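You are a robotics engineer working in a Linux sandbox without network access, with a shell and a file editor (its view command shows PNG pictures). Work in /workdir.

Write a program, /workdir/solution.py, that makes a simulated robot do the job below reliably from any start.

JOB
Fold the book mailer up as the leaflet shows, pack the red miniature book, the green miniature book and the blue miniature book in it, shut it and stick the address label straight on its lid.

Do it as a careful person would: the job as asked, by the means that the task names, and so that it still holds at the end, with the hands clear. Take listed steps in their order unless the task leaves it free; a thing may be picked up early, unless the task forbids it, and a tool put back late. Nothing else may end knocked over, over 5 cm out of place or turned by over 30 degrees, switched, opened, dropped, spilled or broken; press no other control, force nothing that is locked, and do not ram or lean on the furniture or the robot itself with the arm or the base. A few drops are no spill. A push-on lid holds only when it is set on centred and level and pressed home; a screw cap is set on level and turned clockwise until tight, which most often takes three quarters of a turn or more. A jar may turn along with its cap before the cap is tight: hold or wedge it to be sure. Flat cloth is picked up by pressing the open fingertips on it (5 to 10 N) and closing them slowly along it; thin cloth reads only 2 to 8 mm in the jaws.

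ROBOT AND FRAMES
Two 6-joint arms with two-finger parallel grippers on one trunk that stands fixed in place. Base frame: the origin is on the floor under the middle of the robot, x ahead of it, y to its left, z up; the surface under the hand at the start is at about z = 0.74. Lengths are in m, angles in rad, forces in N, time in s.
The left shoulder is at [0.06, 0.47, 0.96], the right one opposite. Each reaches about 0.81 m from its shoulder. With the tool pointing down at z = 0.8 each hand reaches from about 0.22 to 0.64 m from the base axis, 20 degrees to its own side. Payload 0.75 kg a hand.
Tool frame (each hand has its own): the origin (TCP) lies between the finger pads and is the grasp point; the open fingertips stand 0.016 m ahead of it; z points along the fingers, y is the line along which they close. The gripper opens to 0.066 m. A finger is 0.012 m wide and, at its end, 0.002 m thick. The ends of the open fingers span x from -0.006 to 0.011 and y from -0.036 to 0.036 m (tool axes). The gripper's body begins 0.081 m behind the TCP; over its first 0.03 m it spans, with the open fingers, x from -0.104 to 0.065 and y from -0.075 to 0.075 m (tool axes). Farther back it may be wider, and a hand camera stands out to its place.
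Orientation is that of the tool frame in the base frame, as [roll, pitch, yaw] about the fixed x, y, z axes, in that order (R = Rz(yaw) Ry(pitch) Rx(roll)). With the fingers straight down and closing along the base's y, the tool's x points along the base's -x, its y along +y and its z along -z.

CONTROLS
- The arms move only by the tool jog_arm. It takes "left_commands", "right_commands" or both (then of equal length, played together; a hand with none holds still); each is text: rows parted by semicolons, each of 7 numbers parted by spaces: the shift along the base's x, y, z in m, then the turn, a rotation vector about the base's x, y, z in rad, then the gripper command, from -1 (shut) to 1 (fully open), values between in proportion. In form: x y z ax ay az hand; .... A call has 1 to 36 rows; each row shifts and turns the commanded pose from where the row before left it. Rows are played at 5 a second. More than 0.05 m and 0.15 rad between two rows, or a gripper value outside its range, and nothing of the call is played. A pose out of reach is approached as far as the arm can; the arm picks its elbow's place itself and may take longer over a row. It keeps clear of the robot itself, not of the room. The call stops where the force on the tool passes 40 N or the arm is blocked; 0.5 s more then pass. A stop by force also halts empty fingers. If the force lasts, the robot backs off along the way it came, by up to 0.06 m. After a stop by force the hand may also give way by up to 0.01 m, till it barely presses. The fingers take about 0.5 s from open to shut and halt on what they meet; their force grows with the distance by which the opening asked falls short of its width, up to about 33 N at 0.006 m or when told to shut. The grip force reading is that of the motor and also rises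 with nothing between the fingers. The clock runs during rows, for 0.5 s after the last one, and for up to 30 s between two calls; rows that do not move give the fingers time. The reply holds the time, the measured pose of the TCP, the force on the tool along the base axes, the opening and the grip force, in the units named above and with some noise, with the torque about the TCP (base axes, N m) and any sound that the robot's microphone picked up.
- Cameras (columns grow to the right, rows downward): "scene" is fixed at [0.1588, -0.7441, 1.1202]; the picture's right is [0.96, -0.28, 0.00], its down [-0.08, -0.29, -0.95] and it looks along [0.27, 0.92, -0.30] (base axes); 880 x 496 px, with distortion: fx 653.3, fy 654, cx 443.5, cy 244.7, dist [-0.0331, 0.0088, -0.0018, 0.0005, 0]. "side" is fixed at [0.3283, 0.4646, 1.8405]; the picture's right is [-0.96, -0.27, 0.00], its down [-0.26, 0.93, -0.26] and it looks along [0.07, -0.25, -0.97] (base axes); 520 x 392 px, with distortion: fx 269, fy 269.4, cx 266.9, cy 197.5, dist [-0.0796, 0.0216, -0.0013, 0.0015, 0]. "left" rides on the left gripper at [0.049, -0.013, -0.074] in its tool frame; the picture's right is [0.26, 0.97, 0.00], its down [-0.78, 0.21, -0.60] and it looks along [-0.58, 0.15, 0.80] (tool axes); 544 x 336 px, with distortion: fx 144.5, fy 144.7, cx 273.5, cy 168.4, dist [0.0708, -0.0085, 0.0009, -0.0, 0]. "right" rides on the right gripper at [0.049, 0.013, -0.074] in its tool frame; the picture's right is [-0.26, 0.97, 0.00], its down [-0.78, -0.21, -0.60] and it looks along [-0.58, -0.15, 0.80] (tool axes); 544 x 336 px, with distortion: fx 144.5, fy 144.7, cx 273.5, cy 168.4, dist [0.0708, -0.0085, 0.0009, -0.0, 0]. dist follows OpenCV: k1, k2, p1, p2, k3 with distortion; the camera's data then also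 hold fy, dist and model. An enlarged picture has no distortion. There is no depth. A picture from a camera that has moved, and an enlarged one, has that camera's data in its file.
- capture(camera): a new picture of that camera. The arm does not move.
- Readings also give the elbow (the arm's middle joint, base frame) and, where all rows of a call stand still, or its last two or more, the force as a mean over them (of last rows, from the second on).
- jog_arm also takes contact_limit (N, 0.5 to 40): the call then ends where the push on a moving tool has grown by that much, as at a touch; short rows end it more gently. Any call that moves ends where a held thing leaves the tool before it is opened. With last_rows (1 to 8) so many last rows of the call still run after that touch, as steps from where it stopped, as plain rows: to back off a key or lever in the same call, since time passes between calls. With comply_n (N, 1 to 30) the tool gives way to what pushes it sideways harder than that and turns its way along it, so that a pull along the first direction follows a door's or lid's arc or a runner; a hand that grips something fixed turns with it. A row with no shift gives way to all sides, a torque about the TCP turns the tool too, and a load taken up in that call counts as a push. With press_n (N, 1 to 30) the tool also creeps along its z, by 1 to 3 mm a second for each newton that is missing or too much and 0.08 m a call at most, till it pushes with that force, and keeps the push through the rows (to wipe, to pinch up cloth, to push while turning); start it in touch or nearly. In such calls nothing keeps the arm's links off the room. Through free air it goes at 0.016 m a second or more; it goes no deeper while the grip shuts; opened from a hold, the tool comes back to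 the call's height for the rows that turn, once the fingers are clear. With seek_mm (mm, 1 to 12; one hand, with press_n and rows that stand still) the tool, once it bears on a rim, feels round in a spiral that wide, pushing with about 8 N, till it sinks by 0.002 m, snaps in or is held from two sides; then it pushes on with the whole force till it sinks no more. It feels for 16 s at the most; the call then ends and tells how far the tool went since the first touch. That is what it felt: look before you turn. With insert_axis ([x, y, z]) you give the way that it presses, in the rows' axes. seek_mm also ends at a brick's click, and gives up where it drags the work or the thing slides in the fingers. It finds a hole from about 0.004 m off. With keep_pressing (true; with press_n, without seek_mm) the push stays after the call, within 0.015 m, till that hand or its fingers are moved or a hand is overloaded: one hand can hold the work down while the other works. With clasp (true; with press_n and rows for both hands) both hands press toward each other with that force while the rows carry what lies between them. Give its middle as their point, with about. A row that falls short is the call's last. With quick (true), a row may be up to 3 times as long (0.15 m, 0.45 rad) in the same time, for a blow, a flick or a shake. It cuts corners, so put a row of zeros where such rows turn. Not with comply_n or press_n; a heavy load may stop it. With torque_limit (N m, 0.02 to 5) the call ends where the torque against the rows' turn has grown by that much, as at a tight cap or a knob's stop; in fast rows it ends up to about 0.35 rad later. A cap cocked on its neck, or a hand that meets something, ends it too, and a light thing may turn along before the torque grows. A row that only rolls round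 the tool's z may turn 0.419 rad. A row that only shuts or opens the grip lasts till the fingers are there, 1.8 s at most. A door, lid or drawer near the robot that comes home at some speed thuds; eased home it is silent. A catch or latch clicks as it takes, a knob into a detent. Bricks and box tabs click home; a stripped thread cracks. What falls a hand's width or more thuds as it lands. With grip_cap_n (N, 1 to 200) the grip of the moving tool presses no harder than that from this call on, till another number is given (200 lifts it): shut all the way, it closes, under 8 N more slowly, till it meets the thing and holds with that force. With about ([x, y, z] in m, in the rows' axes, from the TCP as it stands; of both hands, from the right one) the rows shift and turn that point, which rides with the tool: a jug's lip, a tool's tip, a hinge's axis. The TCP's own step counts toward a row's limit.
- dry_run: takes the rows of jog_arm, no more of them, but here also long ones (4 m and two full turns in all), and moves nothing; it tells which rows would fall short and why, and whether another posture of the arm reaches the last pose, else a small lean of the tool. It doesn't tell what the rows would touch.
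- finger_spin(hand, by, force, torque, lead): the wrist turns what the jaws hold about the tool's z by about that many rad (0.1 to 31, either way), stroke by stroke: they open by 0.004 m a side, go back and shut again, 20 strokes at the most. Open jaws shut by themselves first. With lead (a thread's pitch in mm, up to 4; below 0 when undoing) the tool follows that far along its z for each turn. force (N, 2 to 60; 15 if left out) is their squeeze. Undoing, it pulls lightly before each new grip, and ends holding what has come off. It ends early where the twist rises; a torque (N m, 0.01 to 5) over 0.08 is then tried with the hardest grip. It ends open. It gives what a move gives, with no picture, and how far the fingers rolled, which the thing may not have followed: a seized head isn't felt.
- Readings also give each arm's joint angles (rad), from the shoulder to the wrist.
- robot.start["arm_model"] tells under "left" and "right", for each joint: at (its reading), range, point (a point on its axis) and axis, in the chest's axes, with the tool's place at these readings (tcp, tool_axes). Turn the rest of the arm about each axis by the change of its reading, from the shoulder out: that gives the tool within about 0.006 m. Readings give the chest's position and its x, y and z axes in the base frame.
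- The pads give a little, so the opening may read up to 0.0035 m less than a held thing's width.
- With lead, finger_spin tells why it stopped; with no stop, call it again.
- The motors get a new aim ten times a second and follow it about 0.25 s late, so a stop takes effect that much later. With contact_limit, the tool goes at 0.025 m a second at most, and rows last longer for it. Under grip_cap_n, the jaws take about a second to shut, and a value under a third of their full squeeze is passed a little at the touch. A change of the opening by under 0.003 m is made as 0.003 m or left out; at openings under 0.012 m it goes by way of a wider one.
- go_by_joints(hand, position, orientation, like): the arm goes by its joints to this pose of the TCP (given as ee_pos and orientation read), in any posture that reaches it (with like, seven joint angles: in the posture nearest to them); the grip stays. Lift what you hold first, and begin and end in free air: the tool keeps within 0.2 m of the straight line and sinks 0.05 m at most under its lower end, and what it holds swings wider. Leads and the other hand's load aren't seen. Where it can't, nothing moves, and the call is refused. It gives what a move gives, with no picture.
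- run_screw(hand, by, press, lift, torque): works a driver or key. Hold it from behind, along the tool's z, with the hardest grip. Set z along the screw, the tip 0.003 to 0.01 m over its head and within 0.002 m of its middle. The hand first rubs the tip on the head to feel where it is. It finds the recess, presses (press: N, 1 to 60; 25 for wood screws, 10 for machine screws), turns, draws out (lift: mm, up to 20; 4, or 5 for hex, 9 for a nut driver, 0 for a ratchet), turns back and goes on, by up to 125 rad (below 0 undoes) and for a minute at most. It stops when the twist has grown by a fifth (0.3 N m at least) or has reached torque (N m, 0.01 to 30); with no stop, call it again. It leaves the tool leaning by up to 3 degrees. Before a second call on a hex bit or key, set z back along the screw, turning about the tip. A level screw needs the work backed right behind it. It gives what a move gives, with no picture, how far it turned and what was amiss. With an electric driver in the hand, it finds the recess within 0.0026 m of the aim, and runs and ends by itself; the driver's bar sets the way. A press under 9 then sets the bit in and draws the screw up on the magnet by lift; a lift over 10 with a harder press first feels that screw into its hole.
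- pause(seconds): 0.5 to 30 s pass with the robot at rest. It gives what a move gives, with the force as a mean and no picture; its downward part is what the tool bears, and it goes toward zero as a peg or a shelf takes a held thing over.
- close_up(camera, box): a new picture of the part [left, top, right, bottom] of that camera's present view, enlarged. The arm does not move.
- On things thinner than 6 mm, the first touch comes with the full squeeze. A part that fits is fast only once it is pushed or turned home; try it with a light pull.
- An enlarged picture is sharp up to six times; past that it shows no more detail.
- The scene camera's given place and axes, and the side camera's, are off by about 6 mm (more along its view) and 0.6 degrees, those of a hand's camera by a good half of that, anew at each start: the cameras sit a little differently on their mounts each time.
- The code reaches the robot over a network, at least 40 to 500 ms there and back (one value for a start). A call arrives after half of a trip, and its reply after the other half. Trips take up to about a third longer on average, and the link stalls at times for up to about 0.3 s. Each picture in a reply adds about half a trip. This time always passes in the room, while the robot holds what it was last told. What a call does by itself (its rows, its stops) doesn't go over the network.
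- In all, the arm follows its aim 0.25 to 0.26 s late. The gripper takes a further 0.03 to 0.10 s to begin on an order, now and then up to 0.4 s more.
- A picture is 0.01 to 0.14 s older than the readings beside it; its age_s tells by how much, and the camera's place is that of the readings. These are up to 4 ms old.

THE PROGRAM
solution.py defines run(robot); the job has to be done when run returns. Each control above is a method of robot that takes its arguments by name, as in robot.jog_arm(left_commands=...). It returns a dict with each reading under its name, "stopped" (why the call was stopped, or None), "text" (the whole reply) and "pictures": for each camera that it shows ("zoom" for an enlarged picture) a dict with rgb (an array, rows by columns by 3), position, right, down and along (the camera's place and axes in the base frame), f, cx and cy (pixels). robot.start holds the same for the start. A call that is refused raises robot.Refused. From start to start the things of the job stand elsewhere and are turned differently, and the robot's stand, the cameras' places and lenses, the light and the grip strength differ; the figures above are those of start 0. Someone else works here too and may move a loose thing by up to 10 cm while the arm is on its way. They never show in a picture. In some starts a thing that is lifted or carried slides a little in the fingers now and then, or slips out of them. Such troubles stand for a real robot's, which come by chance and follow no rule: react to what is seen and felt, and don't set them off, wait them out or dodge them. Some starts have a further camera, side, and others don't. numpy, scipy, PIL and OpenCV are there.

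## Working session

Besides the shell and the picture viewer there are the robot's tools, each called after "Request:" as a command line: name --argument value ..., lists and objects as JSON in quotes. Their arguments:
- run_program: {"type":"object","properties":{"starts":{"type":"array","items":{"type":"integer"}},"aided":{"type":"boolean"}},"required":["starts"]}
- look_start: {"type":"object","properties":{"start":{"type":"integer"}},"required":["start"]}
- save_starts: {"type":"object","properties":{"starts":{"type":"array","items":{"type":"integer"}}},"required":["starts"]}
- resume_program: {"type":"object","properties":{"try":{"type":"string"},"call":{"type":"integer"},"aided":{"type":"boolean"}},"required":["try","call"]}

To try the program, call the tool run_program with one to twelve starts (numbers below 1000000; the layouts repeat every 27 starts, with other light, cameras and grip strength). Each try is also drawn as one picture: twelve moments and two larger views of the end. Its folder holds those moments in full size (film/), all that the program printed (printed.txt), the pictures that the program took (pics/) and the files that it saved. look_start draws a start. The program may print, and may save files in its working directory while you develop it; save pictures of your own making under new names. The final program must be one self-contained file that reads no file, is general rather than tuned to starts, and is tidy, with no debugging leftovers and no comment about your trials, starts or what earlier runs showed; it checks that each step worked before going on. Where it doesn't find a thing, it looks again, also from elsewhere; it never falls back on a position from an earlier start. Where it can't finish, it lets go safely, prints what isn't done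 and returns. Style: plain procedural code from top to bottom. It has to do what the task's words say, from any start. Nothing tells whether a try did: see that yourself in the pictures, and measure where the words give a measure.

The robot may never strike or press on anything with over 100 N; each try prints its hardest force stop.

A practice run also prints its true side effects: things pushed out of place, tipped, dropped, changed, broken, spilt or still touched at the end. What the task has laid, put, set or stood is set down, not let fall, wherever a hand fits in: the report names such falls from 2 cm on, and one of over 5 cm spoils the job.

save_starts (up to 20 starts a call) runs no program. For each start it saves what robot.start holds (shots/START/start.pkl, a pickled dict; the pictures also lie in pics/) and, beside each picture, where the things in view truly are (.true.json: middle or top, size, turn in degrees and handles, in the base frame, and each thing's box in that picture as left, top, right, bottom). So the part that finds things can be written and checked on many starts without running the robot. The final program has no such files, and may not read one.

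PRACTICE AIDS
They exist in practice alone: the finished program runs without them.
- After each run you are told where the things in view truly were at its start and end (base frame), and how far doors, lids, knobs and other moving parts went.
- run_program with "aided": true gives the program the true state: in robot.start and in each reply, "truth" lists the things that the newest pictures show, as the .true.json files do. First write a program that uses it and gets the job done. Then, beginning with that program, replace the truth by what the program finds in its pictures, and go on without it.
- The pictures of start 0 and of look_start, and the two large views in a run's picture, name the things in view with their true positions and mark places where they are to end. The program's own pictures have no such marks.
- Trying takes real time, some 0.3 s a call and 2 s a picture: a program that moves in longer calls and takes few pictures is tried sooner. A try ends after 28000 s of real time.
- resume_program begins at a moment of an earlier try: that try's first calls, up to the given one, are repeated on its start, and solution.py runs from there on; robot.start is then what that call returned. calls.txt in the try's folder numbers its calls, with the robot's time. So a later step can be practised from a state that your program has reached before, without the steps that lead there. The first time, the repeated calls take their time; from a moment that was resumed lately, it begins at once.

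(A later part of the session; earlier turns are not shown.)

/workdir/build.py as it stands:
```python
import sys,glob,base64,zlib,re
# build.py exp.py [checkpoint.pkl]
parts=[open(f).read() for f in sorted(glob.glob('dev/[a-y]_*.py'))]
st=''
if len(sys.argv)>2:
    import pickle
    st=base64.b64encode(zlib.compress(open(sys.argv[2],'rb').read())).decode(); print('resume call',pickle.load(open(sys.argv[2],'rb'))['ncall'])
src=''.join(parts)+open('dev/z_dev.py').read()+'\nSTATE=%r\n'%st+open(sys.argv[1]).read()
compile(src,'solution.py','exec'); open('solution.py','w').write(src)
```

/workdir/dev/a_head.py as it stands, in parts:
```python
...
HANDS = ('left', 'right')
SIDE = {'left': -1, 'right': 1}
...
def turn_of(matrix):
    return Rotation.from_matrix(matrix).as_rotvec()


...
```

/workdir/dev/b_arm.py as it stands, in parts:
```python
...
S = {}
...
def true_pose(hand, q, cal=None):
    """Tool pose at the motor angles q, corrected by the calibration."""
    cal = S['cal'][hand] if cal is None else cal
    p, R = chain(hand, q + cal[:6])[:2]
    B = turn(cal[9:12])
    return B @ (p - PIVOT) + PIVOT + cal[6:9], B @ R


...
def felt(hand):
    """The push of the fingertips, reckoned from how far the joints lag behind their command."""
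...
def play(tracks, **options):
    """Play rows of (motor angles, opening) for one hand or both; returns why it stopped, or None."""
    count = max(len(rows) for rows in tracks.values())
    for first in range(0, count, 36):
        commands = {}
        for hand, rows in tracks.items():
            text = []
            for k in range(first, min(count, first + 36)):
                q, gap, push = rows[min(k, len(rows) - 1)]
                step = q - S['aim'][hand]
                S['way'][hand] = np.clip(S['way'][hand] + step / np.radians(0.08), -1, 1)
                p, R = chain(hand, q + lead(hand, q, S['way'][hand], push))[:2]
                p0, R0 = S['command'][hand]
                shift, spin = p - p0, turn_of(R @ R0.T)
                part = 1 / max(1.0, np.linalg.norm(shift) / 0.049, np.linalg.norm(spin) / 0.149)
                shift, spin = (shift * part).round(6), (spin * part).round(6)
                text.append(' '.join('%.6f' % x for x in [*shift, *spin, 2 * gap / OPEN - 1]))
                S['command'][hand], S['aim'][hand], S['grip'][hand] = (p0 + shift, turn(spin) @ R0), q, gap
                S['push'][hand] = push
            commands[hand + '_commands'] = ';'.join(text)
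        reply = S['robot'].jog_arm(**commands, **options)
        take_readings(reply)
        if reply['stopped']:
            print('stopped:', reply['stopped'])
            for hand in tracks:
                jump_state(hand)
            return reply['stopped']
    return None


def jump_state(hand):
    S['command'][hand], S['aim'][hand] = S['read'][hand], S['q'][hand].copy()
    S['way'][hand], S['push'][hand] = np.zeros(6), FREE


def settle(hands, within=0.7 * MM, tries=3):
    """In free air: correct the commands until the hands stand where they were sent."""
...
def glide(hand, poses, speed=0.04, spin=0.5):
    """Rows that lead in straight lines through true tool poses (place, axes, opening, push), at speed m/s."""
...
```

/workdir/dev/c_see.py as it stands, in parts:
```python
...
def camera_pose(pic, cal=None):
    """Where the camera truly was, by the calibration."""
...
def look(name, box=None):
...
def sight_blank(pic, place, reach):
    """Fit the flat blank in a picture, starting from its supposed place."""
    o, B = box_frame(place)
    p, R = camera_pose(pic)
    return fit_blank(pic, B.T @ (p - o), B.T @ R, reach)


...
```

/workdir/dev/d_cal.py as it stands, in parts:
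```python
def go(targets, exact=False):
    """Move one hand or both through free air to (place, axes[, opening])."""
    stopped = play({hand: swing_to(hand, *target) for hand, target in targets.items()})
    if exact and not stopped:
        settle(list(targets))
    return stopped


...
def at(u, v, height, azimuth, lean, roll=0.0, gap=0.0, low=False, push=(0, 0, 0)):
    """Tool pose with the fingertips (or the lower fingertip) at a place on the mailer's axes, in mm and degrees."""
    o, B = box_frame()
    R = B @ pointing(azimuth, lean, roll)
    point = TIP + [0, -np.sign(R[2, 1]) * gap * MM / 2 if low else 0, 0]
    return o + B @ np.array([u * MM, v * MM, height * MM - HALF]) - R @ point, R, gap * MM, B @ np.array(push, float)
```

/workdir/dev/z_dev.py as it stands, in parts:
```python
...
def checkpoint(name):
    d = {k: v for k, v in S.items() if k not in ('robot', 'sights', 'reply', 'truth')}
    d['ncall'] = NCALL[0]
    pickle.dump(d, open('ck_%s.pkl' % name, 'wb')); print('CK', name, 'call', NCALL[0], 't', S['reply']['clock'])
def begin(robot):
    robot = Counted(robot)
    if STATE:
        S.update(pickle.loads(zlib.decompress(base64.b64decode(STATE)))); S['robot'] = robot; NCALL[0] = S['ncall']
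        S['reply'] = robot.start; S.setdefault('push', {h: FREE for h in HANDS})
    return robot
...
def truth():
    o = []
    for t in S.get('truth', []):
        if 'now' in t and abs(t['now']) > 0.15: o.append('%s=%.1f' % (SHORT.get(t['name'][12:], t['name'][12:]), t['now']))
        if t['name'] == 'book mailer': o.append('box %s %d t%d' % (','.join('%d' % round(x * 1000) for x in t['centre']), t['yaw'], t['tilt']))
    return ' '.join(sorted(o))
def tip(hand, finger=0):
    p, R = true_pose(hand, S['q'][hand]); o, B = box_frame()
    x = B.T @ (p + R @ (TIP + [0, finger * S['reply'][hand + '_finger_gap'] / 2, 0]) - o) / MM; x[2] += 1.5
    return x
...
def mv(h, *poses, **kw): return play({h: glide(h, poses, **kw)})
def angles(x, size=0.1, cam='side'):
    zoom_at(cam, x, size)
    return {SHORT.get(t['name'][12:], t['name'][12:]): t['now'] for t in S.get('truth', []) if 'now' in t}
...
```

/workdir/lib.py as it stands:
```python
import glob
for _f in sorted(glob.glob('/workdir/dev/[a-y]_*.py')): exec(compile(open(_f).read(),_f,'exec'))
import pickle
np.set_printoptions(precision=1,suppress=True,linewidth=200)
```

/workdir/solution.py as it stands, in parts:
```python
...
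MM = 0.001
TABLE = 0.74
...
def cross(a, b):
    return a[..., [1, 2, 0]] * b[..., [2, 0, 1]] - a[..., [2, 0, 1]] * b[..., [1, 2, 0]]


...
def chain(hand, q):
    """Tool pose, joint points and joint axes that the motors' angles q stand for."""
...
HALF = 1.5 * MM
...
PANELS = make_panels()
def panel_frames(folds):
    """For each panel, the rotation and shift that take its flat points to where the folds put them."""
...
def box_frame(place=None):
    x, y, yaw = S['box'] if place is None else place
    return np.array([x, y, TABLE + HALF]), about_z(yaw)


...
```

Request:
resume_program --try "008_start15" --call 21

```text
start 15: the program ran to its end; ended at 39 s after 8 calls; force stops 0; side effects: none; picture: runs/015_start15/film.png
truly, at the start (base frame, m): book mailer middle [0.338, 0.037, 0.741], turned -91.0 degrees; miniature book middle [0.586, 0.341, 0.76], turned 4.0 degrees; book mailer inside top [0.342, 0.036, 0.743], turned -91.0 degrees; miniature book middle [0.572, 0.448, 0.76], turned 7.0 degrees; miniature book middle [0.559, 0.555, 0.76], turned 10.0 degrees; address label middle [0.358, -0.263, 0.815], turned -94.0 degrees; book mailer back wall middle [0.422, 0.036, 0.741], turned to -0.0 degrees (shut 90.0, open 0.0); book mailer right outer wall middle [0.337, -0.098, 0.741], turned to -0.0 degrees (shut 90.0, open 0.0); book mailer front wall middle [0.256, 0.037, 0.741], turned to 0.0 degrees (shut 90.0, open 0.0); book mailer right back ear middle [0.419, -0.087, 0.741], turned to 0.0 degrees (shut 90.0, open 0.0); book mailer right front ear middle [0.256, -0.085, 0.741], turned to -0.0 degrees (shut 90.0, open 0.0); book mailer right wall top middle [0.337, -0.133, 0.741], turned to -0.0 degrees (shut 90.0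, open 0.0); book mailer lid middle [0.503, 0.035, 0.741], turned to -0.0 degrees (shut 90.0, open 0.0); book mailer right inner wall middle [0.336, -0.167, 0.741], turned to -0.0 degrees (shut 90.0, open 0.0); book mailer right lid wing middle [0.502, -0.08, 0.741], turned to 0.0 degrees (shut 90.0, open 0.0); book mailer left outer wall middle [0.34, 0.172, 0.741], turned to -0.0 degrees (shut 90.0, open 0.0)
truly, at the end (base frame, m): book mailer middle [0.338, 0.037, 0.741], turned -91.0 degrees; miniature book middle [0.586, 0.341, 0.76], turned 4.0 degrees; book mailer inside top [0.342, 0.036, 0.743], turned -91.0 degrees; miniature book middle [0.572, 0.448, 0.76], turned 7.0 degrees; miniature book middle [0.559, 0.555, 0.76], turned 10.0 degrees; address label middle [0.358, -0.263, 0.815], turned -94.0 degrees; book mailer right inner wall middle [0.336, -0.167, 0.741], turned to -0.0 degrees (shut 90.0, open 0.0); book mailer front wall middle [0.256, 0.037, 0.741], turned to 0.0 degrees (shut 90.0, open 0.0); book mailer right wall top middle [0.337, -0.133, 0.741], turned to -0.0 degrees (shut 90.0, open 0.0); book mailer left front ear middle [0.258, 0.16, 0.741], turned to -0.0 degrees (shut 90.0, open 0.0); book mailer right outer wall middle [0.337, -0.098, 0.741], turned to -0.0 degrees (shut 90.0, open 0.0); label feeder middle [0.401, -0.266, 0.777], turned -94.0 degrees; book mailer right back ear middle [0.419, -0.087, 0.741], turned to 0.0 degrees (shut 90.0, open 0.0); book mailer left outer wall middle [0.34, 0.172, 0.741], turned to -0.0 degrees (shut 90.0, open 0.0); book mailer right front ear middle [0.256, -0.085, 0.741], turned to -0.0 degrees (shut 90.0, open 0.0); book mailer left wall top middle [0.34, 0.206, 0.741], turned to -0.0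 degrees (shut 90.0, open 0.0)
truly, parts that move: book mailer back wall turns from 90 (shut) to 0 (open) degrees: -0 at the start, -0 to -0 on the way, -0 at the end; book mailer right outer wall turns from 90 (shut) to 0 (open) degrees: -0 at the start, -0 to -0 on the way, -0 at the end; book mailer front wall turns from 90 (shut) to 0 (open) degrees: 0 at the start, 0 to 0 on the way, 0 at the end; book mailer right back ear turns from 90 (shut) to 0 (open) degrees: 0 at the start, 0 to 0 on the way, 0 at the end; book mailer right front ear turns from 90 (shut) to 0 (open) degrees: -0 at the start, -0 to -0 on the way, -0 at the end; book mailer right wall top turns from 90 (shut) to 0 (open) degrees: -0 at the start, -0 to -0 on the way, -0 at the end; book mailer lid turns from 90 (shut) to 0 (open) degrees: -0 at the start, -0 to -0 on the way, -0 at the end; book mailer right inner wall turns from 90 (shut) to 0 (open) degrees: -0 at the start, -0 to -0 on the way, -0 at the end
-140 left hand would fall short: row 1, 2 (row 1: the arm would meet the robot's body; short by 0.02 m and 0.017 rad; no clear posture reaches the last pose from here; it does with the tool turned by [-0.052, 0.524, -0.035] rad about the base axes)
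-120 left hand would fall short: row 2 (row 2: the arm would meet the robot's body; short by 0.049 m and 0.0 rad; no clear posture reaches the last pose from here; it does with the tool turned by [-0.017, 0.262, -0.017] rad about the base axes)
-110 left hand would fall short: row 2 (row 2: the arm would meet the robot's body; short by 0.022 m and 0.0 rad; no clear posture reaches the last pose from here; it does with the tool turned by [-0.017, 0.262, -0.017] rad about the base axes)
-100 left hand would fall short: row 2 (row 2: the arm would meet the robot's body; short by 0.011 m and 0.0 rad; no clear posture reaches the last pose from here; it does with the tool turned by [-0.017, 0.262, -0.017] rad about the base axes)
-90 every row is in reach
['stopped', 'text', 'every row is in reach', 'pictures']
right hand would fall short: row 1 (row 1: the arm would meet the other arm; short by 0.057 m and 0.0 rad; no clear posture reaches the last pose from here; it does with the tool turned by [0.0, 0.227, 0.122] rad about the base axes)
clock: 38.6
left_ee_pos: [0.2385, 0.0921, 0.8003]
left_orientation: [3.018, 0.055, 1.656]
left_wrist_force: [4.9, -9.6, -6.0]
left_moment: [0.25, 0.13, 0.08]
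left_finger_gap: 0.066
left_finger_force: 0.0
left_joint angles: [1.178, 0.445, 0.0, 1.888, -0.155, 0.726, -0.192]
left_elbow: [0.13, 0.3014, 1.2049]
left hand out of reach, approached as far as the arm can: row 4 (row 4: the arm would meet the robot's body; short by 0.006 m and 0.0 rad)
right_ee_pos: [0.3545, -0.1711, 0.8163]
right_orienta
['stopped', 'text', 'clock', 'left_ee_pos', 'left_orientation', 'left_wrist_force', 'left_moment', 'left_finger_gap', 'left_finger_force', 'left_joint angles', 'left_elbow', 'left hand out of reach, approached as far as the arm can', 'right_ee_pos', 'right_orientation', 'right_wrist_force', 'right_moment', 'right_finger_gap', 'right_finger_force', 'right_joint angles', 'right_elbow', "left joints allow a turn about the tool's z of", 'chest position', 'chest axes', 'pictures']
[-61.4 -93.3  43.4]
```

```bash
cd /workdir && python3 - <<'E'
import re
s=open('dev/b_arm.py').read()
s=s.replace("""        if reply['stopped']:
            print('stopped:', reply['stopped'])
            for hand in tracks:
                jump_state(hand)
            return reply['stopped']
""","""        short = [hand for hand in tracks if hand + ' hand out of reach' in reply['text']]
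        if reply['stopped'] or short:
            why = reply['stopped'] or next(line for line in reply['text'].split('\\n') if 'out of reach' in line)
            print('stopped:', why)
            for hand in (tracks if reply['stopped'] else short):
                jump_state(hand)
            return why
""")
open('dev/b_arm.py','w').write(s)
E
cat > exp/e6.py <<'E'
def relocate():
    out=[]
    for h in HANDS:
        s=sight_blank(look(h),S['box'],3); p,R=camera_pose(s['pic']); B=R@s['R'].T; o=p-B@s['p']
        out.append([o[0],o[1],np.arctan2(B[1,0],B[0,0])]); print(h,s['used'],o*1000,np.degrees(turn_of(B)))
    S['box']=np.mean(out,0)
def run(robot):
    robot=begin(robot)
    P=lambda h,w,F=0: at(SIDE[h]*90,0,w,90+90*SIDE[h],30,push=(0,0,-F))
    go({h:P(h,20)[:3] for h in HANDS},True)
    play({h:glide(h,[P(h,5),P(h,4,4)]) for h in HANDS})
    S['box']=np.array([0.385,0.05,-np.pi/2])
    play({h:glide(h,[P(h,4,4),P(h,4,4),P(h,4,4)]) for h in HANDS}); print([tip(h) for h in HANDS])
    play({h:glide(h,[P(h,10),P(h,90)],0.1) for h in HANDS})
    relocate(); print(truth()); checkpoint('drag')
    L=lambda v,w,*F: at(-65,v,w,90,8,90,64,True,F)
    go({'right':at(90,20,30,180,35),'left':L(-120,15,0,0,0)[:3]})
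    mv('right',at(90,20,5,180,35),at(90,20,4.5,180,35,push=(0,0,-16)))
    f=-np.sign(true_pose('left',S['q']['left'])[1][2,1])
    def arc(a,N,m=0,r=63):
        c,s=np.cos(np.radians(a)),np.sin(np.radians(a))
        return L(-51.5-r*c-1.5*s,1.5+r*s-1.5*c-m,0,N*c,-N*s)
    now=0
    for top in (25,40,55,70,90,105,120):
        if now<8:
            mv('left',L(-119,15,0,0,0),speed=0.1); settle(['left'])
            if mv('left',L(-119,3,0,0,0),L(-119,0,0,0,0),L(-114.5,0,0,6,0),L(-114.5,0,0,6,0),L(-114.5,0,0,5,0),speed=0.02): return
            print('in',tip('left',f))
            mv('left',*[arc(a,5) for a in np.linspace(0,top,int(top/12)+1)[1:]],speed=0.1)
        else:
            mv('left',arc(now,0,-10,75),arc(now-3,0,6,70),speed=0.1)
            mv('left',*[arc(a,2*(a<60),6) for a in np.linspace(now,top,int((top-now)/12)+2)],speed=0.06)
        a=angles([0,-60,20],0.15); t=tip('left',f); F=felt('left')
        mv('left',*([arc(top,0,0,80)] if top<60 else [arc(a,0,6,70) for a in np.linspace(top,top-45,4)]),L(-120,80,0,0,0),speed=0.1)
        b=angles([0,-60,20],0.15); now=b['F']
        print(top,t,F,a.get('F'),'->',now,truth())
    robot.pause(seconds=10); print(angles([0,-60,20],0.15)['F'])
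E
python3 build.py exp/e6.py runs/008_start15/ck_cal.pkl
```

```text
resume call 21
```

Request:
resume_program --try "008_start15" --call 21 --aided true

```text
start 15: the program ran to its end; ended at 147 s after 72 calls; force stops 0; side effects: parcel is still touched; picture: runs/016_start15/film.png
truly, at the start (base frame, m): book mailer middle [0.338, 0.037, 0.741], turned -91.0 degrees; miniature book middle [0.586, 0.341, 0.76], turned 4.0 degrees; book mailer inside top [0.342, 0.036, 0.743], turned -91.0 degrees; miniature book middle [0.572, 0.448, 0.76], turned 7.0 degrees; miniature book middle [0.559, 0.555, 0.76], turned 10.0 degrees; address label middle [0.358, -0.263, 0.815], turned -94.0 degrees; book mailer back wall middle [0.422, 0.036, 0.741], turned to -0.0 degrees (shut 90.0, open 0.0); book mailer right outer wall middle [0.337, -0.098, 0.741], turned to -0.0 degrees (shut 90.0, open 0.0); book mailer front wall middle [0.256, 0.037, 0.741], turned to 0.0 degrees (shut 90.0, open 0.0); book mailer right back ear middle [0.419, -0.087, 0.741], turned to 0.0 degrees (shut 90.0, open 0.0); book mailer right front ear middle [0.256, -0.085, 0.741], turned to -0.0 degrees (shut 90.0, open 0.0); book mailer right wall top middle [0.337, -0.133, 0.741], turned to -0.0 degrees (shut 90.0, open 0.0); book mailer lid middle [0.503, 0.035, 0.741], turned to -0.0 degrees (shut 90.0, open 0.0); book mailer right inner wall middle [0.336, -0.167, 0.741], turned to -0.0 degrees (shut 90.0, open 0.0); book mailer right lid wing middle [0.502, -0.08, 0.741], turned to 0.0 degrees (shut 90.0, open 0.0); book mailer left outer wall middle [0.34, 0.172, 0.741], turned to -0.0 degrees (shut 90.0, open 0.0)
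truly, at the end (base frame, m): book mailer middle [0.396, 0.047, 0.741], turned -100.0 degrees; miniature book middle [0.586, 0.341, 0.76], turned 4.0 degrees; book mailer inside top [0.4, 0.046, 0.743], turned -100.0 degrees; miniature book middle [0.572, 0.448, 0.76], turned 7.0 degrees; miniature book middle [0.559, 0.555, 0.76], turned 10.0 degrees; address label middle [0.358, -0.263, 0.815], turned -94.0 degrees; book mailer right outer wall middle [0.373, -0.086, 0.742], turned to 0.0 degrees (shut 90.0, open 0.0); book mailer right back ear middle [0.455, -0.088, 0.742], turned to 0.0 degrees (shut 90.0, open 0.0); book mailer right wall top middle [0.367, -0.12, 0.742], turned to -0.0 degrees (shut 90.0, open 0.0); book mailer right front ear middle [0.295, -0.059, 0.742], turned to 0.0 degrees (shut 90.0, open 0.0); book mailer right inner wall middle [0.361, -0.154, 0.742], turned to -0.0 degrees (shut 90.0, open 0.0); book mailer front wall middle [0.315, 0.061, 0.742], turned to 0.1 degrees (shut 90.0, open 0.0); book mailer back wall middle [0.478, 0.033, 0.741], turned to 0.0 degrees (shut 90.0, open 0.0); book mailer left front ear middle [0.337, 0.182, 0.742], turned to 0.0 degrees (shut 90.0, open 0.0); book mailer right lid wing middle [0.538, -0.095, 0.742], turned to 0.0 degrees (shut 90.0, open 0.0); book mailer lid middle [0.558, 0.019, 0.742], turned to -0.0 degrees (shut 90.0, open 0.0)
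truly, parts that move: book mailer back wall turns from 90 (shut) to 0 (open) degrees: -0 at the start, -0 to -0 on the way, 0 at the end; book mailer right outer wall turns from 90 (shut) to 0 (open) degrees: -0 at the start, -0 to -0 on the way, 0 at the end; book mailer front wall turns from 90 (shut) to 0 (open) degrees: 0 at the start, 0 to 0.9 on the way, 0.1 at the end; book mailer right back ear turns from 90 (shut) to 0 (open) degrees: 0 at the start, 0 to 0 on the way, 0 at the end; book mailer right front ear turns from 90 (shut) to 0 (open) degrees: -0 at the start, -0 to -0 on the way, 0 at the end; book mailer right wall top turns from 90 (shut) to 0 (open) degrees: -0 at the start, -0 to -0 on the way, -0 at the end; book mailer lid turns from 90 (shut) to 0 (open) degrees: -0 at the start, -0 to -0 on the way, -0 at the end; book mailer right inner wall turns from 90 (shut) to 0 (open) degrees: -0 at the start, -0 to -0 on the way, -0 at the end
[array([-85.7,  -6. ,   4.8]), array([89.6, -7.3,  3.9])]
left 250 [378.7  47.6 741.8] [  0.    0.1 -91. ]
right 220 [377.8  47.6 741.4] [ -0.1  -0.1 -91.1]
box 379,47,742 -91 t0
CK drag call 30 t 45.0
in [-77.7 -94.4   0. ]
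25 [-75.9 -90.6  25.4] [-1.3  2.   4.1] 0.9 -> 0.9 F=0.9 box 391,47,741 -97 t0
in [-75.3 -93.1   1.5]
40 [-74.8 -82.8  38.1] [-0.8  0.8  5.5] 0.8 -> 0.8 F=0.8 box 392,47,741 -98 t0
in [-76.1 -91.1   0.5]
55 [-74.7 -78.8  47.8] [-0.9  1.2  2.4] 0.7 -> 0.7 F=0.7 box 394,47,741 -99 t0
in [-76.2 -89.6   1.3]
70 [-73.8 -69.6  56.1] [-1.3  1.3  6.2] 0.4 -> 0.4 F=0.4 box 395,47,741 -99 t0
in [-74.7 -89.9   1.9]
90 [-68.  -58.1  59. ] [-0.9  1.1  2.8] 0.4 -> 0.4 F=0.4 box 395,47,741 -99 t0
in [-76.5 -87.4   0.6]
105 [-63.4 -48.6  55.5] [-0.8  1.  -1.5] 0.1 -> 0.1 box 396,47,741 -100 t0
in [-73.7 -88.9   1.6]
120 [-61.4 -39.   51. ] [-1.7  1.6  2.9] 0.1 -> 0.1 box 396,47,741 -100 t0
0.1
```

```bash
cd /workdir
cat > exp/e8.py <<'E'
def run(robot):
    robot=begin(robot)
    L=lambda v,w,*F: at(-25,v,w,90,8,90,64,True,F)
    go({'right':at(-10,85,30,180,42),'left':L(-120,15,0,0,0)[:3]})
    mv('right',at(-10,85,6,180,42),at(-10,85,5.5,180,42,push=(0,0,-16)))
    f=-np.sign(true_pose('left',S['q']['left'])[1][2,1])
    def arc(a,N,m=0,r=63):
        c,s=np.cos(np.radians(a)),np.sin(np.radians(a))
        return L(-51.5-r*c-1.5*s,1.5+r*s-1.5*c-m,0,N*c,-N*s)
    now=0; moved=False
    for top in (25,40,55,70,90,105,120):
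        if top>55 and not moved:
            moved=True
            mv('right',at(-10,85,15,180,42),at(95,30,15,180,42),at(95,30,6,180,42),at(95,30,5.5,180,42,push=(0,0,-16)),speed=0.08)
        if now<8:
            mv('left',L(-119,15,0,0,0),speed=0.1); settle(['left'])
            if mv('left',L(-119,3,0,0,0),L(-119,0,0,0,0),L(-114.5,0,0,6,0),L(-114.5,0,0,6,0),L(-114.5,0,0,5,0),speed=0.02): return
            print('in',tip('left',f),tip('right'))
            mv('left',*[arc(a,5) for a in np.linspace(0,top,int(top/12)+1)[1:]],speed=0.1)
        else:
            mv('left',arc(now,0,-10,75),arc(now-3,0,6,70),speed=0.1)
            mv('left',*[arc(a,2*(a<60),6) for a in np.linspace(now,top,int((top-now)/12)+2)],speed=0.06)
        a=angles([0,-60,20],0.15); t=tip('left',f); F=felt('left')
        mv('left',*([arc(top,0,0,80)] if top<60 else [arc(a,0,6,70) for a in np.linspace(top,top-45,4)]),L(-120,80,0,0,0),speed=0.1)
        b=angles([0,-60,20],0.15); now=b['F']
        print(top,t,F,a.get('F'),'->',now,truth())
        if top>50 and now<3: return
    robot.pause(seconds=10); print(angles([0,-60,20],0.15)['F'])
E
python3 build.py exp/e8.py runs/016_start15/ck_drag.pkl
```

```text
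resume call 30
```

Request:
resume_program --try "016_start15" --call 30 --aided true

```text
start 15: the program ran to its end; ended at 85 s after 28 calls; force stops 0; side effects: parcel back is still touched; picture: runs/017_start15/film.png
truly, at the start (base frame, m): book mailer middle [0.338, 0.037, 0.741], turned -91.0 degrees; miniature book middle [0.586, 0.341, 0.76], turned 4.0 degrees; book mailer inside top [0.342, 0.036, 0.743], turned -91.0 degrees; miniature book middle [0.572, 0.448, 0.76], turned 7.0 degrees; miniature book middle [0.559, 0.555, 0.76], turned 10.0 degrees; address label middle [0.358, -0.263, 0.815], turned -94.0 degrees; book mailer back wall middle [0.422, 0.036, 0.741], turned to -0.0 degrees (shut 90.0, open 0.0); book mailer right outer wall middle [0.337, -0.098, 0.741], turned to -0.0 degrees (shut 90.0, open 0.0); book mailer front wall middle [0.256, 0.037, 0.741], turned to 0.0 degrees (shut 90.0, open 0.0); book mailer right back ear middle [0.419, -0.087, 0.741], turned to 0.0 degrees (shut 90.0, open 0.0); book mailer right front ear middle [0.256, -0.085, 0.741], turned to -0.0 degrees (shut 90.0, open 0.0); book mailer right wall top middle [0.337, -0.133, 0.741], turned to -0.0 degrees (shut 90.0, open 0.0); book mailer lid middle [0.503, 0.035, 0.741], turned to -0.0 degrees (shut 90.0, open 0.0); book mailer right inner wall middle [0.336, -0.167, 0.741], turned to -0.0 degrees (shut 90.0, open 0.0); book mailer right lid wing middle [0.502, -0.08, 0.741], turned to 0.0 degrees (shut 90.0, open 0.0); book mailer left outer wall middle [0.34, 0.172, 0.741], turned to -0.0 degrees (shut 90.0, open 0.0)
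truly, at the end (base frame, m): book mailer middle [0.387, 0.044, 0.742], turned -93.0 degrees; miniature book middle [0.586, 0.341, 0.76], turned 4.0 degrees; book mailer inside top [0.391, 0.044, 0.743], turned -93.0 degrees; miniature book middle [0.572, 0.448, 0.76], turned 7.0 degrees; miniature book middle [0.559, 0.555, 0.76], turned 10.0 degrees; address label middle [0.358, -0.263, 0.815], turned -94.0 degrees; book mailer back wall middle [0.47, 0.04, 0.741], turned to 0.3 degrees (shut 90.0, open 0.0); book mailer lid middle [0.552, 0.036, 0.742], turned to 0.1 degrees (shut 90.0, open 0.0); book mailer front wall middle [0.305, 0.048, 0.742], turned to -0.1 degrees (shut 90.0, open 0.0); book mailer right back ear middle [0.463, -0.082, 0.742], turned to 0.1 degrees (shut 90.0, open 0.0); book mailer left back ear middle [0.475, 0.163, 0.742], turned to 0.1 degrees (shut 90.0, open 0.0); book mailer right lid wing middle [0.546, -0.079, 0.742], turned to 0.1 degrees (shut 90.0, open 0.0); book mailer left front ear middle [0.312, 0.171, 0.742], turned to 0.0 degrees (shut 90.0, open 0.0); book mailer left lid wing middle [0.557, 0.151, 0.742], turned to 0.1 degrees (shut 90.0, open 0.0); book mailer right outer wall middle [0.381, -0.091, 0.742], turned to 0.1 degrees (shut 90.0, open 0.0); book mailer tuck flap middle [0.629, 0.033, 0.742], turned to -0.0 degrees (shut 90.0, open 0.0)
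truly, parts that move: book mailer back wall turns from 90 (shut) to 0 (open) degrees: -0 at the start, -0 to 12.7 on the way, 0.3 at the end; book mailer right outer wall turns from 90 (shut) to 0 (open) degrees: -0 at the start, -0 to 0.3 on the way, 0.1 at the end; book mailer front wall turns from 90 (shut) to 0 (open) degrees: 0 at the start, -0.1 to 6.3 on the way, -0.1 at the end; book mailer right back ear turns from 90 (shut) to 0 (open) degrees: 0 at the start, 0 to 0.1 on the way, 0.1 at the end; book mailer right front ear turns from 90 (shut) to 0 (open) degrees: -0 at the start, -0 to -0 on the way, 0 at the end; book mailer right wall top turns from 90 (shut) to 0 (open) degrees: -0 at the start, -0 to -0 on the way, -0 at the end; book mailer lid turns from 90 (shut) to 0 (open) degrees: -0 at the start, -0 to 0.1 on the way, 0.1 at the end; book mailer right inner wall turns from 90 (shut) to 0 (open) degrees: -0 at the start, -0 to -0 on the way, -0 at the end
in [ -28.2 -107.8    0.7] [-3.9 89.   4.5]
25 [ -28.3 -106.    23.3] [  3.3   1.3 -16. ] 2.8 -> 0.8 F=0.8 Ro=0.3 box 384,45,742 -92 t0
in [ -29.5 -104.9    0.6] [-2.4 90.8  4.5]
40 [ -29.7 -101.    35.1] [  3.9  -0.2 -19.3] 4.8 -> 0.3 B=0.2 F=0.3 Ro=0.2 box 387,44,742 -93 t0
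in [ -31.  -104.2    0.3] [-2.2 91.4  4.3]
55 [-31.1 -98.1  43.5] [  3.8  -0.1 -20.2] 6.3 -> -0.1 B=0.3 box 387,44,742 -93 t0
```

```bash
cd /workdir && sed -i "s/at(-10,85/at(0,35/g; s/at(-25,v,w,90,8,90,64,True,F)/at(-28,v,w,90,8,90,64,True,np.array(F)+[0.18*F[1],0,0])/; s/180,42/180,45/g" exp/e8.py && python3 build.py exp/e8.py runs/016_start15/ck_drag.pkl
```

```text
resume call 30
```

Request:
resume_program --try "016_start15" --call 30 --aided true

```text
start 15: the program ran to its end; ended at 85 s after 28 calls; force stops 0; side effects: parcel is still touched; picture: runs/018_start15/film.png
truly, at the start (base frame, m): book mailer middle [0.338, 0.037, 0.741], turned -91.0 degrees; miniature book middle [0.586, 0.341, 0.76], turned 4.0 degrees; book mailer inside top [0.342, 0.036, 0.743], turned -91.0 degrees; miniature book middle [0.572, 0.448, 0.76], turned 7.0 degrees; miniature book middle [0.559, 0.555, 0.76], turned 10.0 degrees; address label middle [0.358, -0.263, 0.815], turned -94.0 degrees; book mailer back wall middle [0.422, 0.036, 0.741], turned to -0.0 degrees (shut 90.0, open 0.0); book mailer right outer wall middle [0.337, -0.098, 0.741], turned to -0.0 degrees (shut 90.0, open 0.0); book mailer front wall middle [0.256, 0.037, 0.741], turned to 0.0 degrees (shut 90.0, open 0.0); book mailer right back ear middle [0.419, -0.087, 0.741], turned to 0.0 degrees (shut 90.0, open 0.0); book mailer right front ear middle [0.256, -0.085, 0.741], turned to -0.0 degrees (shut 90.0, open 0.0); book mailer right wall top middle [0.337, -0.133, 0.741], turned to -0.0 degrees (shut 90.0, open 0.0); book mailer lid middle [0.503, 0.035, 0.741], turned to -0.0 degrees (shut 90.0, open 0.0); book mailer right inner wall middle [0.336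, -0.167, 0.741], turned to -0.0 degrees (shut 90.0, open 0.0); book mailer right lid wing middle [0.502, -0.08, 0.741], turned to 0.0 degrees (shut 90.0, open 0.0); book mailer left outer wall middle [0.34, 0.172, 0.741], turned to -0.0 degrees (shut 90.0, open 0.0)
truly, at the end (base frame, m): book mailer middle [0.389, 0.044, 0.741], turned -93.0 degrees; miniature book middle [0.586, 0.341, 0.76], turned 4.0 degrees; book mailer inside top [0.393, 0.044, 0.743], turned -93.0 degrees; miniature book middle [0.572, 0.448, 0.76], turned 7.0 degrees; miniature book middle [0.559, 0.555, 0.76], turned 10.0 degrees; address label middle [0.358, -0.263, 0.815], turned -94.0 degrees; book mailer back wall middle [0.472, 0.04, 0.742], turned to 0.0 degrees (shut 90.0, open 0.0); book mailer front wall middle [0.306, 0.049, 0.742], turned to 0.0 degrees (shut 90.0, open 0.0); book mailer right back ear middle [0.463, -0.082, 0.742], turned to 0.1 degrees (shut 90.0, open 0.0); book mailer right outer wall middle [0.381, -0.09, 0.742], turned to 0.0 degrees (shut 90.0, open 0.0); book mailer lid middle [0.553, 0.035, 0.742], turned to -0.0 degrees (shut 90.0, open 0.0); book mailer left front ear middle [0.314, 0.171, 0.742], turned to 0.0 degrees (shut 90.0, open 0.0); book mailer left back ear middle [0.477, 0.162, 0.742], turned to 0.0 degrees (shut 90.0, open 0.0); book mailer left outer wall middle [0.396, 0.179, 0.742], turned to 0.2 degrees (shut 90.0, open 0.0); book mailer right front ear middle [0.301, -0.073, 0.742], turned to 0.0 degrees (shut 90.0, open 0.0); book mailer right wall top middle [0.379, -0.125, 0.742], turned to -0.0 degrees (shut 90.0, open 0.0)
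truly, parts that move: book mailer back wall turns from 90 (shut) to 0 (open) degrees: -0 at the start, -0 to -0 on the way, 0 at the end; book mailer right outer wall turns from 90 (shut) to 0 (open) degrees: -0 at the start, -0 to -0 on the way, 0 at the end; book mailer front wall turns from 90 (shut) to 0 (open) degrees: 0 at the start, 0 to 0 on the way, 0 at the end; book mailer right back ear turns from 90 (shut) to 0 (open) degrees: 0 at the start, 0 to 0.1 on the way, 0.1 at the end; book mailer right front ear turns from 90 (shut) to 0 (open) degrees: -0 at the start, -0 to -0 on the way, 0 at the end; book mailer right wall top turns from 90 (shut) to 0 (open) degrees: -0 at the start, -0 to -0 on the way, -0 at the end; book mailer lid turns from 90 (shut) to 0 (open) degrees: -0 at the start, -0 to -0 on the way, -0 at the end; book mailer right inner wall turns from 90 (shut) to 0 (open) degrees: -0 at the start, -0 to -0 on the way, -0 at the end
in [ -32.2 -104.6    1.1] [ 4.7 38.3  4.5]
25 [-39.9 -84.7  25.2] [-1.7  1.4  9.4] -0.0 -> -0.0 Lo=0.2 box 387,45,741 -93 t0
in [ -31.8 -104.     0.6] [ 4.8 38.8  4.4]
40 [-37.5 -81.1  37.8] [-1.2  1.3  5.4] 0.0 -> 0.0 Lo=0.2 box 387,45,741 -93 t0
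in [ -31.3 -102.3    0.5] [ 5.6 39.9  4.6]
55 [-36.9 -75.5  49.8] [-1.3  1.6  5.7] 0.0 -> 0.0 Lo=0.2 box 389,44,741 -93 t0
```

```bash
cd /workdir && cat > exp/e9.py <<'E'
def run(robot):
    robot=begin(robot); log=[]
    def note():
        for h in HANDS: log.append((h,S['q'][h].copy(),S['command'][h],S['reply'][h+'_wrist_force'],S['reply'][h+'_moment'],S['aim'][h].copy(),S['push'][h],S['way'][h].copy()))
    for u,v,az,lean,roll in ((90,0,0,30,0),(110,-60,-30,45,0),(130,60,-40,30,60),(180,-30,0,8,90)):
        P=lambda h,w,F=(0,0,0): at(SIDE[h]*u,v,w,90+(90+az)*SIDE[h],lean,roll*SIDE[h],push=(F[0]*SIDE[h],F[1],F[2]))
        go({h:P(h,20)[:3] for h in HANDS},True); note()
        play({h:glide(h,[P(h,7),P(h,4)]) for h in HANDS}); note()
        for F in ((0,0,-8),(0,0,-16),(5,0,-16),(-5,0,-16),(0,5,-16),(0,-5,-16),(0,0,-5)):
            play({h:glide(h,[P(h,4,F)]*3) for h in HANDS}); note()
        play({h:glide(h,[P(h,4),P(h,40)]) for h in HANDS}); note()
    pickle.dump(log,open('log.pkl','wb'))
E
python3 build.py exp/e9.py runs/016_start15/ck_drag.pkl
```

```text
resume call 30
```

Request:
resume_program --try "016_start15" --call 30

```text
start 15: the program crashed; ended at 67 s after 13 calls; force stops 0; side effects: none; picture: runs/019_start15/film.png
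truly, at the start (base frame, m): book mailer middle [0.338, 0.037, 0.741], turned -91.0 degrees; miniature book middle [0.586, 0.341, 0.76], turned 4.0 degrees; book mailer inside top [0.342, 0.036, 0.743], turned -91.0 degrees; miniature book middle [0.572, 0.448, 0.76], turned 7.0 degrees; miniature book middle [0.559, 0.555, 0.76], turned 10.0 degrees; address label middle [0.358, -0.263, 0.815], turned -94.0 degrees; book mailer back wall middle [0.422, 0.036, 0.741], turned to -0.0 degrees (shut 90.0, open 0.0); book mailer right outer wall middle [0.337, -0.098, 0.741], turned to -0.0 degrees (shut 90.0, open 0.0); book mailer front wall middle [0.256, 0.037, 0.741], turned to 0.0 degrees (shut 90.0, open 0.0); book mailer right back ear middle [0.419, -0.087, 0.741], turned to 0.0 degrees (shut 90.0, open 0.0); book mailer right front ear middle [0.256, -0.085, 0.741], turned to -0.0 degrees (shut 90.0, open 0.0); book mailer right wall top middle [0.337, -0.133, 0.741], turned to -0.0 degrees (shut 90.0, open 0.0); book mailer lid middle [0.503, 0.035, 0.741], turned to -0.0 degrees (shut 90.0, open 0.0); book mailer right inner wall middle [0.336, -0.167, 0.741], turned to -0.0 degrees (shut 90.0, open 0.0); book mailer right lid wing middle [0.502, -0.08, 0.741], turned to 0.0 degrees (shut 90.0, open 0.0); book mailer left outer wall middle [0.34, 0.172, 0.741], turned to -0.0 degrees (shut 90.0, open 0.0)
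truly, at the end (base frame, m): book mailer middle [0.378, 0.047, 0.742], turned -92.0 degrees; miniature book middle [0.586, 0.341, 0.76], turned 4.0 degrees; book mailer inside top [0.382, 0.047, 0.743], turned -92.0 degrees; miniature book middle [0.572, 0.448, 0.76], turned 7.0 degrees; miniature book middle [0.559, 0.555, 0.76], turned 10.0 degrees; address label middle [0.358, -0.263, 0.815], turned -94.0 degrees; book mailer left outer wall middle [0.382, 0.182, 0.742], turned to 0.0 degrees (shut 90.0, open 0.0); book mailer right outer wall middle [0.374, -0.088, 0.742], turned to 0.0 degrees (shut 90.0, open 0.0); book mailer right wall top middle [0.373, -0.123, 0.742], turned to -0.0 degrees (shut 90.0, open 0.0); book mailer right front ear middle [0.293, -0.073, 0.742], turned to 0.0 degrees (shut 90.0, open 0.0); book mailer left back ear middle [0.463, 0.167, 0.742], turned to 0.0 degrees (shut 90.0, open 0.0); book mailer left front ear middle [0.3, 0.172, 0.742], turned to 0.0 degrees (shut 90.0, open 0.0); book mailer right back ear middle [0.456, -0.078, 0.742], turned to 0.0 degrees (shut 90.0, open 0.0); book mailer left inner wall middle [0.384, 0.251, 0.742], turned to -0.0 degrees (shut 90.0, open 0.0); book mailer right inner wall middle [0.372, -0.157, 0.742], turned to -0.0 degrees (shut 90.0, open 0.0); book mailer front wall middle [0.296, 0.049, 0.742], turned to 0.0 degrees (shut 90.0, open 0.0)
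truly, parts that move: book mailer back wall turns from 90 (shut) to 0 (open) degrees: -0 at the start, -0 to -0 on the way, -0 at the end; book mailer right outer wall turns from 90 (shut) to 0 (open) degrees: -0 at the start, -0 to -0 on the way, 0 at the end; book mailer front wall turns from 90 (shut) to 0 (open) degrees: 0 at the start, 0 to 0 on the way, 0 at the end; book mailer right back ear turns from 90 (shut) to 0 (open) degrees: 0 at the start, 0 to 0 on the way, 0 at the end; book mailer right front ear turns from 90 (shut) to 0 (open) degrees: -0 at the start, -0 to -0 on the way, 0 at the end; book mailer right wall top turns from 90 (shut) to 0 (open) degrees: -0 at the start, -0 to -0 on the way, -0 at the end; book mailer lid turns from 90 (shut) to 0 (open) degrees: -0 at the start, -0 to -0 on the way, -0 at the end; book mailer right inner wall turns from 90 (shut) to 0 (open) degrees: -0 at the start, -0 to -0 on the way, -0 at the end
Traceback (most recent call last):
  File "solution.py", line 657, in run
    go({h:P(h,20)[:3] for h in HANDS},True); note()
    ~~^^^^^^^^^^^^^^^^^^^^^^^^^^^^^^^^^^^^^
  File "solution.py", line 545, in go
    stopped = play({hand: swing_to(hand, *target) for hand, target in targets.items()})
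                          ~~~~~~~~^^^^^^^^^^^^^^^
  File "solution.py", line 260, in swing_to
    q0, q1 = S['aim'][hand], posture(hand, p, R)
                             ~~~~~~~^^^^^^^^^^^^
  File "solution.py", line 255, in posture
    raise Trouble('the %s hand cannot reach %s' % (hand, np.round(p, 3)))
<run_path>.Trouble: the right hand cannot reach [ 0.3 -0.1  0.8]
```

```bash
cd /workdir && cat > geo.py <<'E'
# hand geometry + clearances (dev only); needs lib.py exec'd
import itertools
def hand_boxes(hand,gap):
    g=gap/MM/2; cy=13*SIDE[hand]
    b={'rail':(-20,20,-75,75,-98,-73),'plate':(-33,33,-75,75,-98,-92),'cam':(44,65,cy-12,cy+12,-90,-68),'camarm':(20,60,cy-6,cy+6,-100,-85),
       'mount':(-112,-35,-25,25,-135,-96),'body':(-35,33,-40,40,-165,-98),'wrist':(-25,25,-32,32,-225,-165)}
    for s in (-1,1):
        for k,(z0,z1) in enumerate(((8,17),(0,8),(-10,0),(-20,-10),(-32,-20),(-45,-32),(-73,-45))):
            d=16-z0; y0,y1=g+0.087*(16-z1),g+min(26,1.5+0.466*d)
            b['f%d%d'%(s,k)]=(max(-27,-1.3-0.42*d),min(28,8.7+0.32*d),*sorted((s*y0,s*y1)),z0,z1)
    return list(b),np.array(list(b.values())).reshape(-1,3,2)*MM
def finger_points(gap):
    g=gap/MM/2; P=[]
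    for s in (-1,1):
        for z in np.r_[17,np.arange(14,-73,-3.)]:
            d=17-z
            for x in np.linspace(max(-27,-1.3-0.42*d),min(28,8.7+0.32*d),3):
                P+=[(x,s*(g+0.087*d),z),(x,s*(g+min(26,1.5+0.466*d)),z)]
    return np.array(P)*MM
_G=np.array([c for c in itertools.product((0,.25,.5,.75,1),repeat=3) if sum(x in(0,1) for x in c)>=2])
def hand_points(hand,gap):
    names,B=hand_boxes(hand,gap); k=[i for i,n in enumerate(names) if n[0]!='f']
    P=(B[k,None,:,0]+_G[None]*(B[k,None,:,1]-B[k,None,:,0])).reshape(-1,3); F=finger_points(gap)
    return np.r_[P,F],np.array([names[i] for i in k for _ in _G]+['finger']*len(F))
def sdf(P,B):
    d=np.maximum(B[None,:,:,0]-P[:,None],P[:,None]-B[None,:,:,1])
    return np.linalg.norm(np.maximum(d,0),axis=2)+np.minimum(d.max(2),0)
def world_points(hand,q,gap):
    p,R=true_pose(hand,q); P,n=hand_points(hand,gap); return p+P@R.T,n
def arm_line(hand,q):
    pts=chain(hand,q)[2]; return pts[2]+np.linspace(0,1,12)[:,None]*(pts[4]-pts[2])
def hands_clear(q,gap):
    best=(9,'')
    for a,b in (HANDS,HANDS[::-1]):
        P,n=world_points(a,q[a],gap[a]); p,R=true_pose(b,q[b]); names,B=hand_boxes(b,gap[b])
        d=sdf((P-p)@R,B); i,j=np.unravel_index(d.argmin(),d.shape); best=min(best,(d[i,j],'%s %s-%s'%(a[0],n[i],names[j])))
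        d=sdf((arm_line(a,q[a])-p)@R,B)-0.03; best=min(best,(d.min(),a[0]+' forearm'))
    return best
STAND=np.array([[[-.5,.17],[-.7,.7],[0,.83]]])
def room_clear(hand,q,gap):
    P,n=world_points(hand,q,gap); d=sdf(P,STAND)[:,0]; body=n!='finger'
    return (d.min(),n[d.argmin()]),((P[body,2]-TABLE).min(),n[body][P[body,2].argmin()])
def panel_clear(hand,q,gap,folds):
    """per panel: (distance of fingers, distance of body)"""
    P,n=world_points(hand,q,gap); o,B=box_frame(); P=(P-o)@B; out={}
    for name,(R,t) in panel_frames(folds).items():
        X=(P-t)@R; O=PANELS[name]['outline']; A,Bb=O,np.roll(O,-1,0); E=Bb-A
        f=np.clip(((X[:,None,:2]-A)*E).sum(2)/(E*E).sum(1),0,1); d2=np.linalg.norm(X[:,None,:2]-A-f[...,None]*E,axis=2).min(1)
        ins=(((A[:,1]>X[:,None,1])!=(Bb[:,1]>X[:,None,1]))&(X[:,None,0]<A[:,0]+(X[:,None,1]-A[:,1])*E[:,0]/(E[:,1]+1e-12))).sum(1)%2==1
        dz=np.abs(X[:,2])-HALF; d=np.where(ins,dz,np.hypot(d2,np.maximum(dz,0)))
        out[name]=(d[n=='finger'].min(),d[n!='finger'].min())
    return out
def draw(q,gap,folds,views=((-60,25),(-90,0),(0,0),(-90,89)),size=420,scale=900,centre=(0,0,.07)):
    o,B=box_frame(); faces=[]
    for name,(R,t) in panel_frames(folds).items():
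        O=PANELS[name]['outline']; faces.append((np.c_[O,0*O[:,0]]@R.T+t,(110,170,215),0))
    for h in q:
        p,R=true_pose(h,q[h]); names,Bx=hand_boxes(h,gap[h]); col=(200,120,60) if h=='left' else (80,80,200)
        for b in Bx:
            for ax in range(3):
                for s in (0,1):
                    i,j=[k for k in range(3) if k!=ax]; C=np.zeros((4,3)); C[:,ax]=b[ax,s]; C[:,i]=b[i,[0,1,1,0]]; C[:,j]=b[j,[0,0,1,1]]
                    faces.append(((p+C@R.T-o)@B,col,1))
    ims=[]
    for az,el in views:
        a,e=np.radians([az,el]); w=np.array([np.cos(a)*np.cos(e),np.sin(a)*np.cos(e),np.sin(e)]); r=np.array([-np.sin(a),np.cos(a),0]); u=np.cross(w,r)
        im=np.full((size,size,3),255,'u1')
        for F,col,k in sorted(faces,key=lambda f:(f[0]@w).mean()):
            X=np.round((np.c_[(F-centre)@r,-(F-centre)@u]*scale+size/2)*8).astype('i4'); ov=im.copy(); cv2.fillPoly(ov,[X],col,cv2.LINE_AA,3); im=cv2.addWeighted(ov,.55,im,.45,0); cv2.polylines(im,[X],True,(40,40,40),1,cv2.LINE_AA,3)
        ims.append(im)
    return np.hstack(ims)
E
cat > mock.py <<'E'
# python3 mock.py : runs solution.py kinematically; reports reach, wrist conditioning, clearances for each play()
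import sys,traceback
G={'__name__':'sol'}; exec(compile(open('solution.py').read(),'solution.py','exec'),G); exec(open('geo.py').read(),G); globals().update(G)
FR=[]; V='-v' in sys.argv
def line():
    f=[x for x in traceback.extract_stack() if x.filename=='solution.py' and x.name not in('go','mv','<lambda>','move','settle')]
    return '%s:%d'%(f[-1].name,f[-1].lineno)
def fplay(tracks,**o):
    n=max(len(r) for r in tracks.values()); w={}
    def low(k,v): w[k]=min(w.get(k,(9,'')),v)
    for k in range(n):
        for h,rows in tracks.items():
            q,gap,push=rows[min(k,len(rows)-1)]
            low('jump '+h,(-np.abs(q-S['aim'][h]).max(),'')); low('wrist '+h,(abs(q[4]),''))
            S['aim'][h]=q; S['q'][h]=q.copy(); S['grip'][h]=gap; S['push'][h]=push; S['command'][h]=S['read'][h]=chain(h,q)[:2]; S['reply'][h+'_finger_gap']=gap
            if k%2==0 or k==n-1:
                a,b=room_clear(h,q,gap); low('stand '+h,a); low('table '+h,b)
        if k%2==0 or k==n-1: low('hands',hands_clear(S['q'],S['grip']))
    lim={'jump':-0.3,'wrist':0.25,'stand':0.025,'table':0.008,'hands':0.025}
    bad=['%s %d %s'%(k,v[0]*(57.3 if k[0] in 'jw' else 1000),v[1]) for k,v in w.items() if v[0]<lim[k.split()[0]]]
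    S['reply']['clock']+=n*0.2+0.8
    if bad or V: print('   @',line(),n,'; '.join(bad))
    FR.append((line(),dict(S['q']),dict(S['grip']),dict(S.get('folds',{})),S['box'].copy()))
def fjump(h,q): S['aim'][h]=q; S['q'][h]=q.copy(); S['command'][h]=S['read'][h]=chain(h,q)[:2]
class Any(dict):
    def __missing__(s,k): return np.zeros(3) if 'force' in k and 'wrist' in k or 'moment' in k else 50.0
class Rb:
    start=Any(); Refused=Exception
    def __getattr__(s,n): return lambda **k: Any(text='',stopped=None)
G.update(play=fplay,jump=fjump,settle=lambda *a,**k:None,look=lambda *a,**k:None,zoom_at=lambda *a,**k:None,angles=lambda *a,**k:Any(),checkpoint=lambda *a:None,MOCK=True)
if '-q' in sys.argv: G['print']=lambda *a,**k:None
try: G['run'](Rb())
except Exception: traceback.print_exc(limit=-3)
print('time',S['reply']['clock']-50)
pick=[int(a) for a in sys.argv[1:] if a.lstrip('-').isdigit()]
if pick:
    ims=[]
    for i in pick:
        S['box']=FR[i][4]; ims.append(draw(*FR[i][1:4]))
    cv2.imwrite('tmp/a.png',np.vstack(ims))
E
sed -i "s/((90,0,0,30,0),(110,-60,-30,45,0),(130,60,-40,30,60),(180,-30,0,8,90))/((90,0,0,30,0),(110,-60,20,35,0),(130,60,-40,20,60),(180,-30,0,8,90))/" exp/e9.py; python3 build.py exp/e9.py runs/016_start15/ck_drag.pkl; python3 mock.py; rm -f log.pkl; python3 build.py exp/e8.py runs/016_start15/ck_drag.pkl; python3 mock.py -q 3;python3 build.py exp/e9.py runs/016_start15/ck_drag.pkl
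```

```text
resume call 30
time 68.79999999999994
resume call 30
   @ run:654 8 hands 18 r mount-mount
   @ run:671 4 hands 18 r mount-rail
   @ run:672 2 hands 12 l plate-mount
   @ run:671 4 hands 18 r mount-rail
   @ run:672 2 hands 8 l plate-mount
   @ run:674 4 hands 11 r mount-rail
   @ run:672 5 hands 21 l mount-mount
   @ run:674 7 hands 24 l mount-mount
   @ run:672 6 hands 10 l mount-mount
   @ run:674 7 hands 15 l mount-mount
   @ run:672 13 hands 5 r mount-mount
   @ run:674 7 hands 9 r mount-mount
time 46.599999999999994
resume call 30
```

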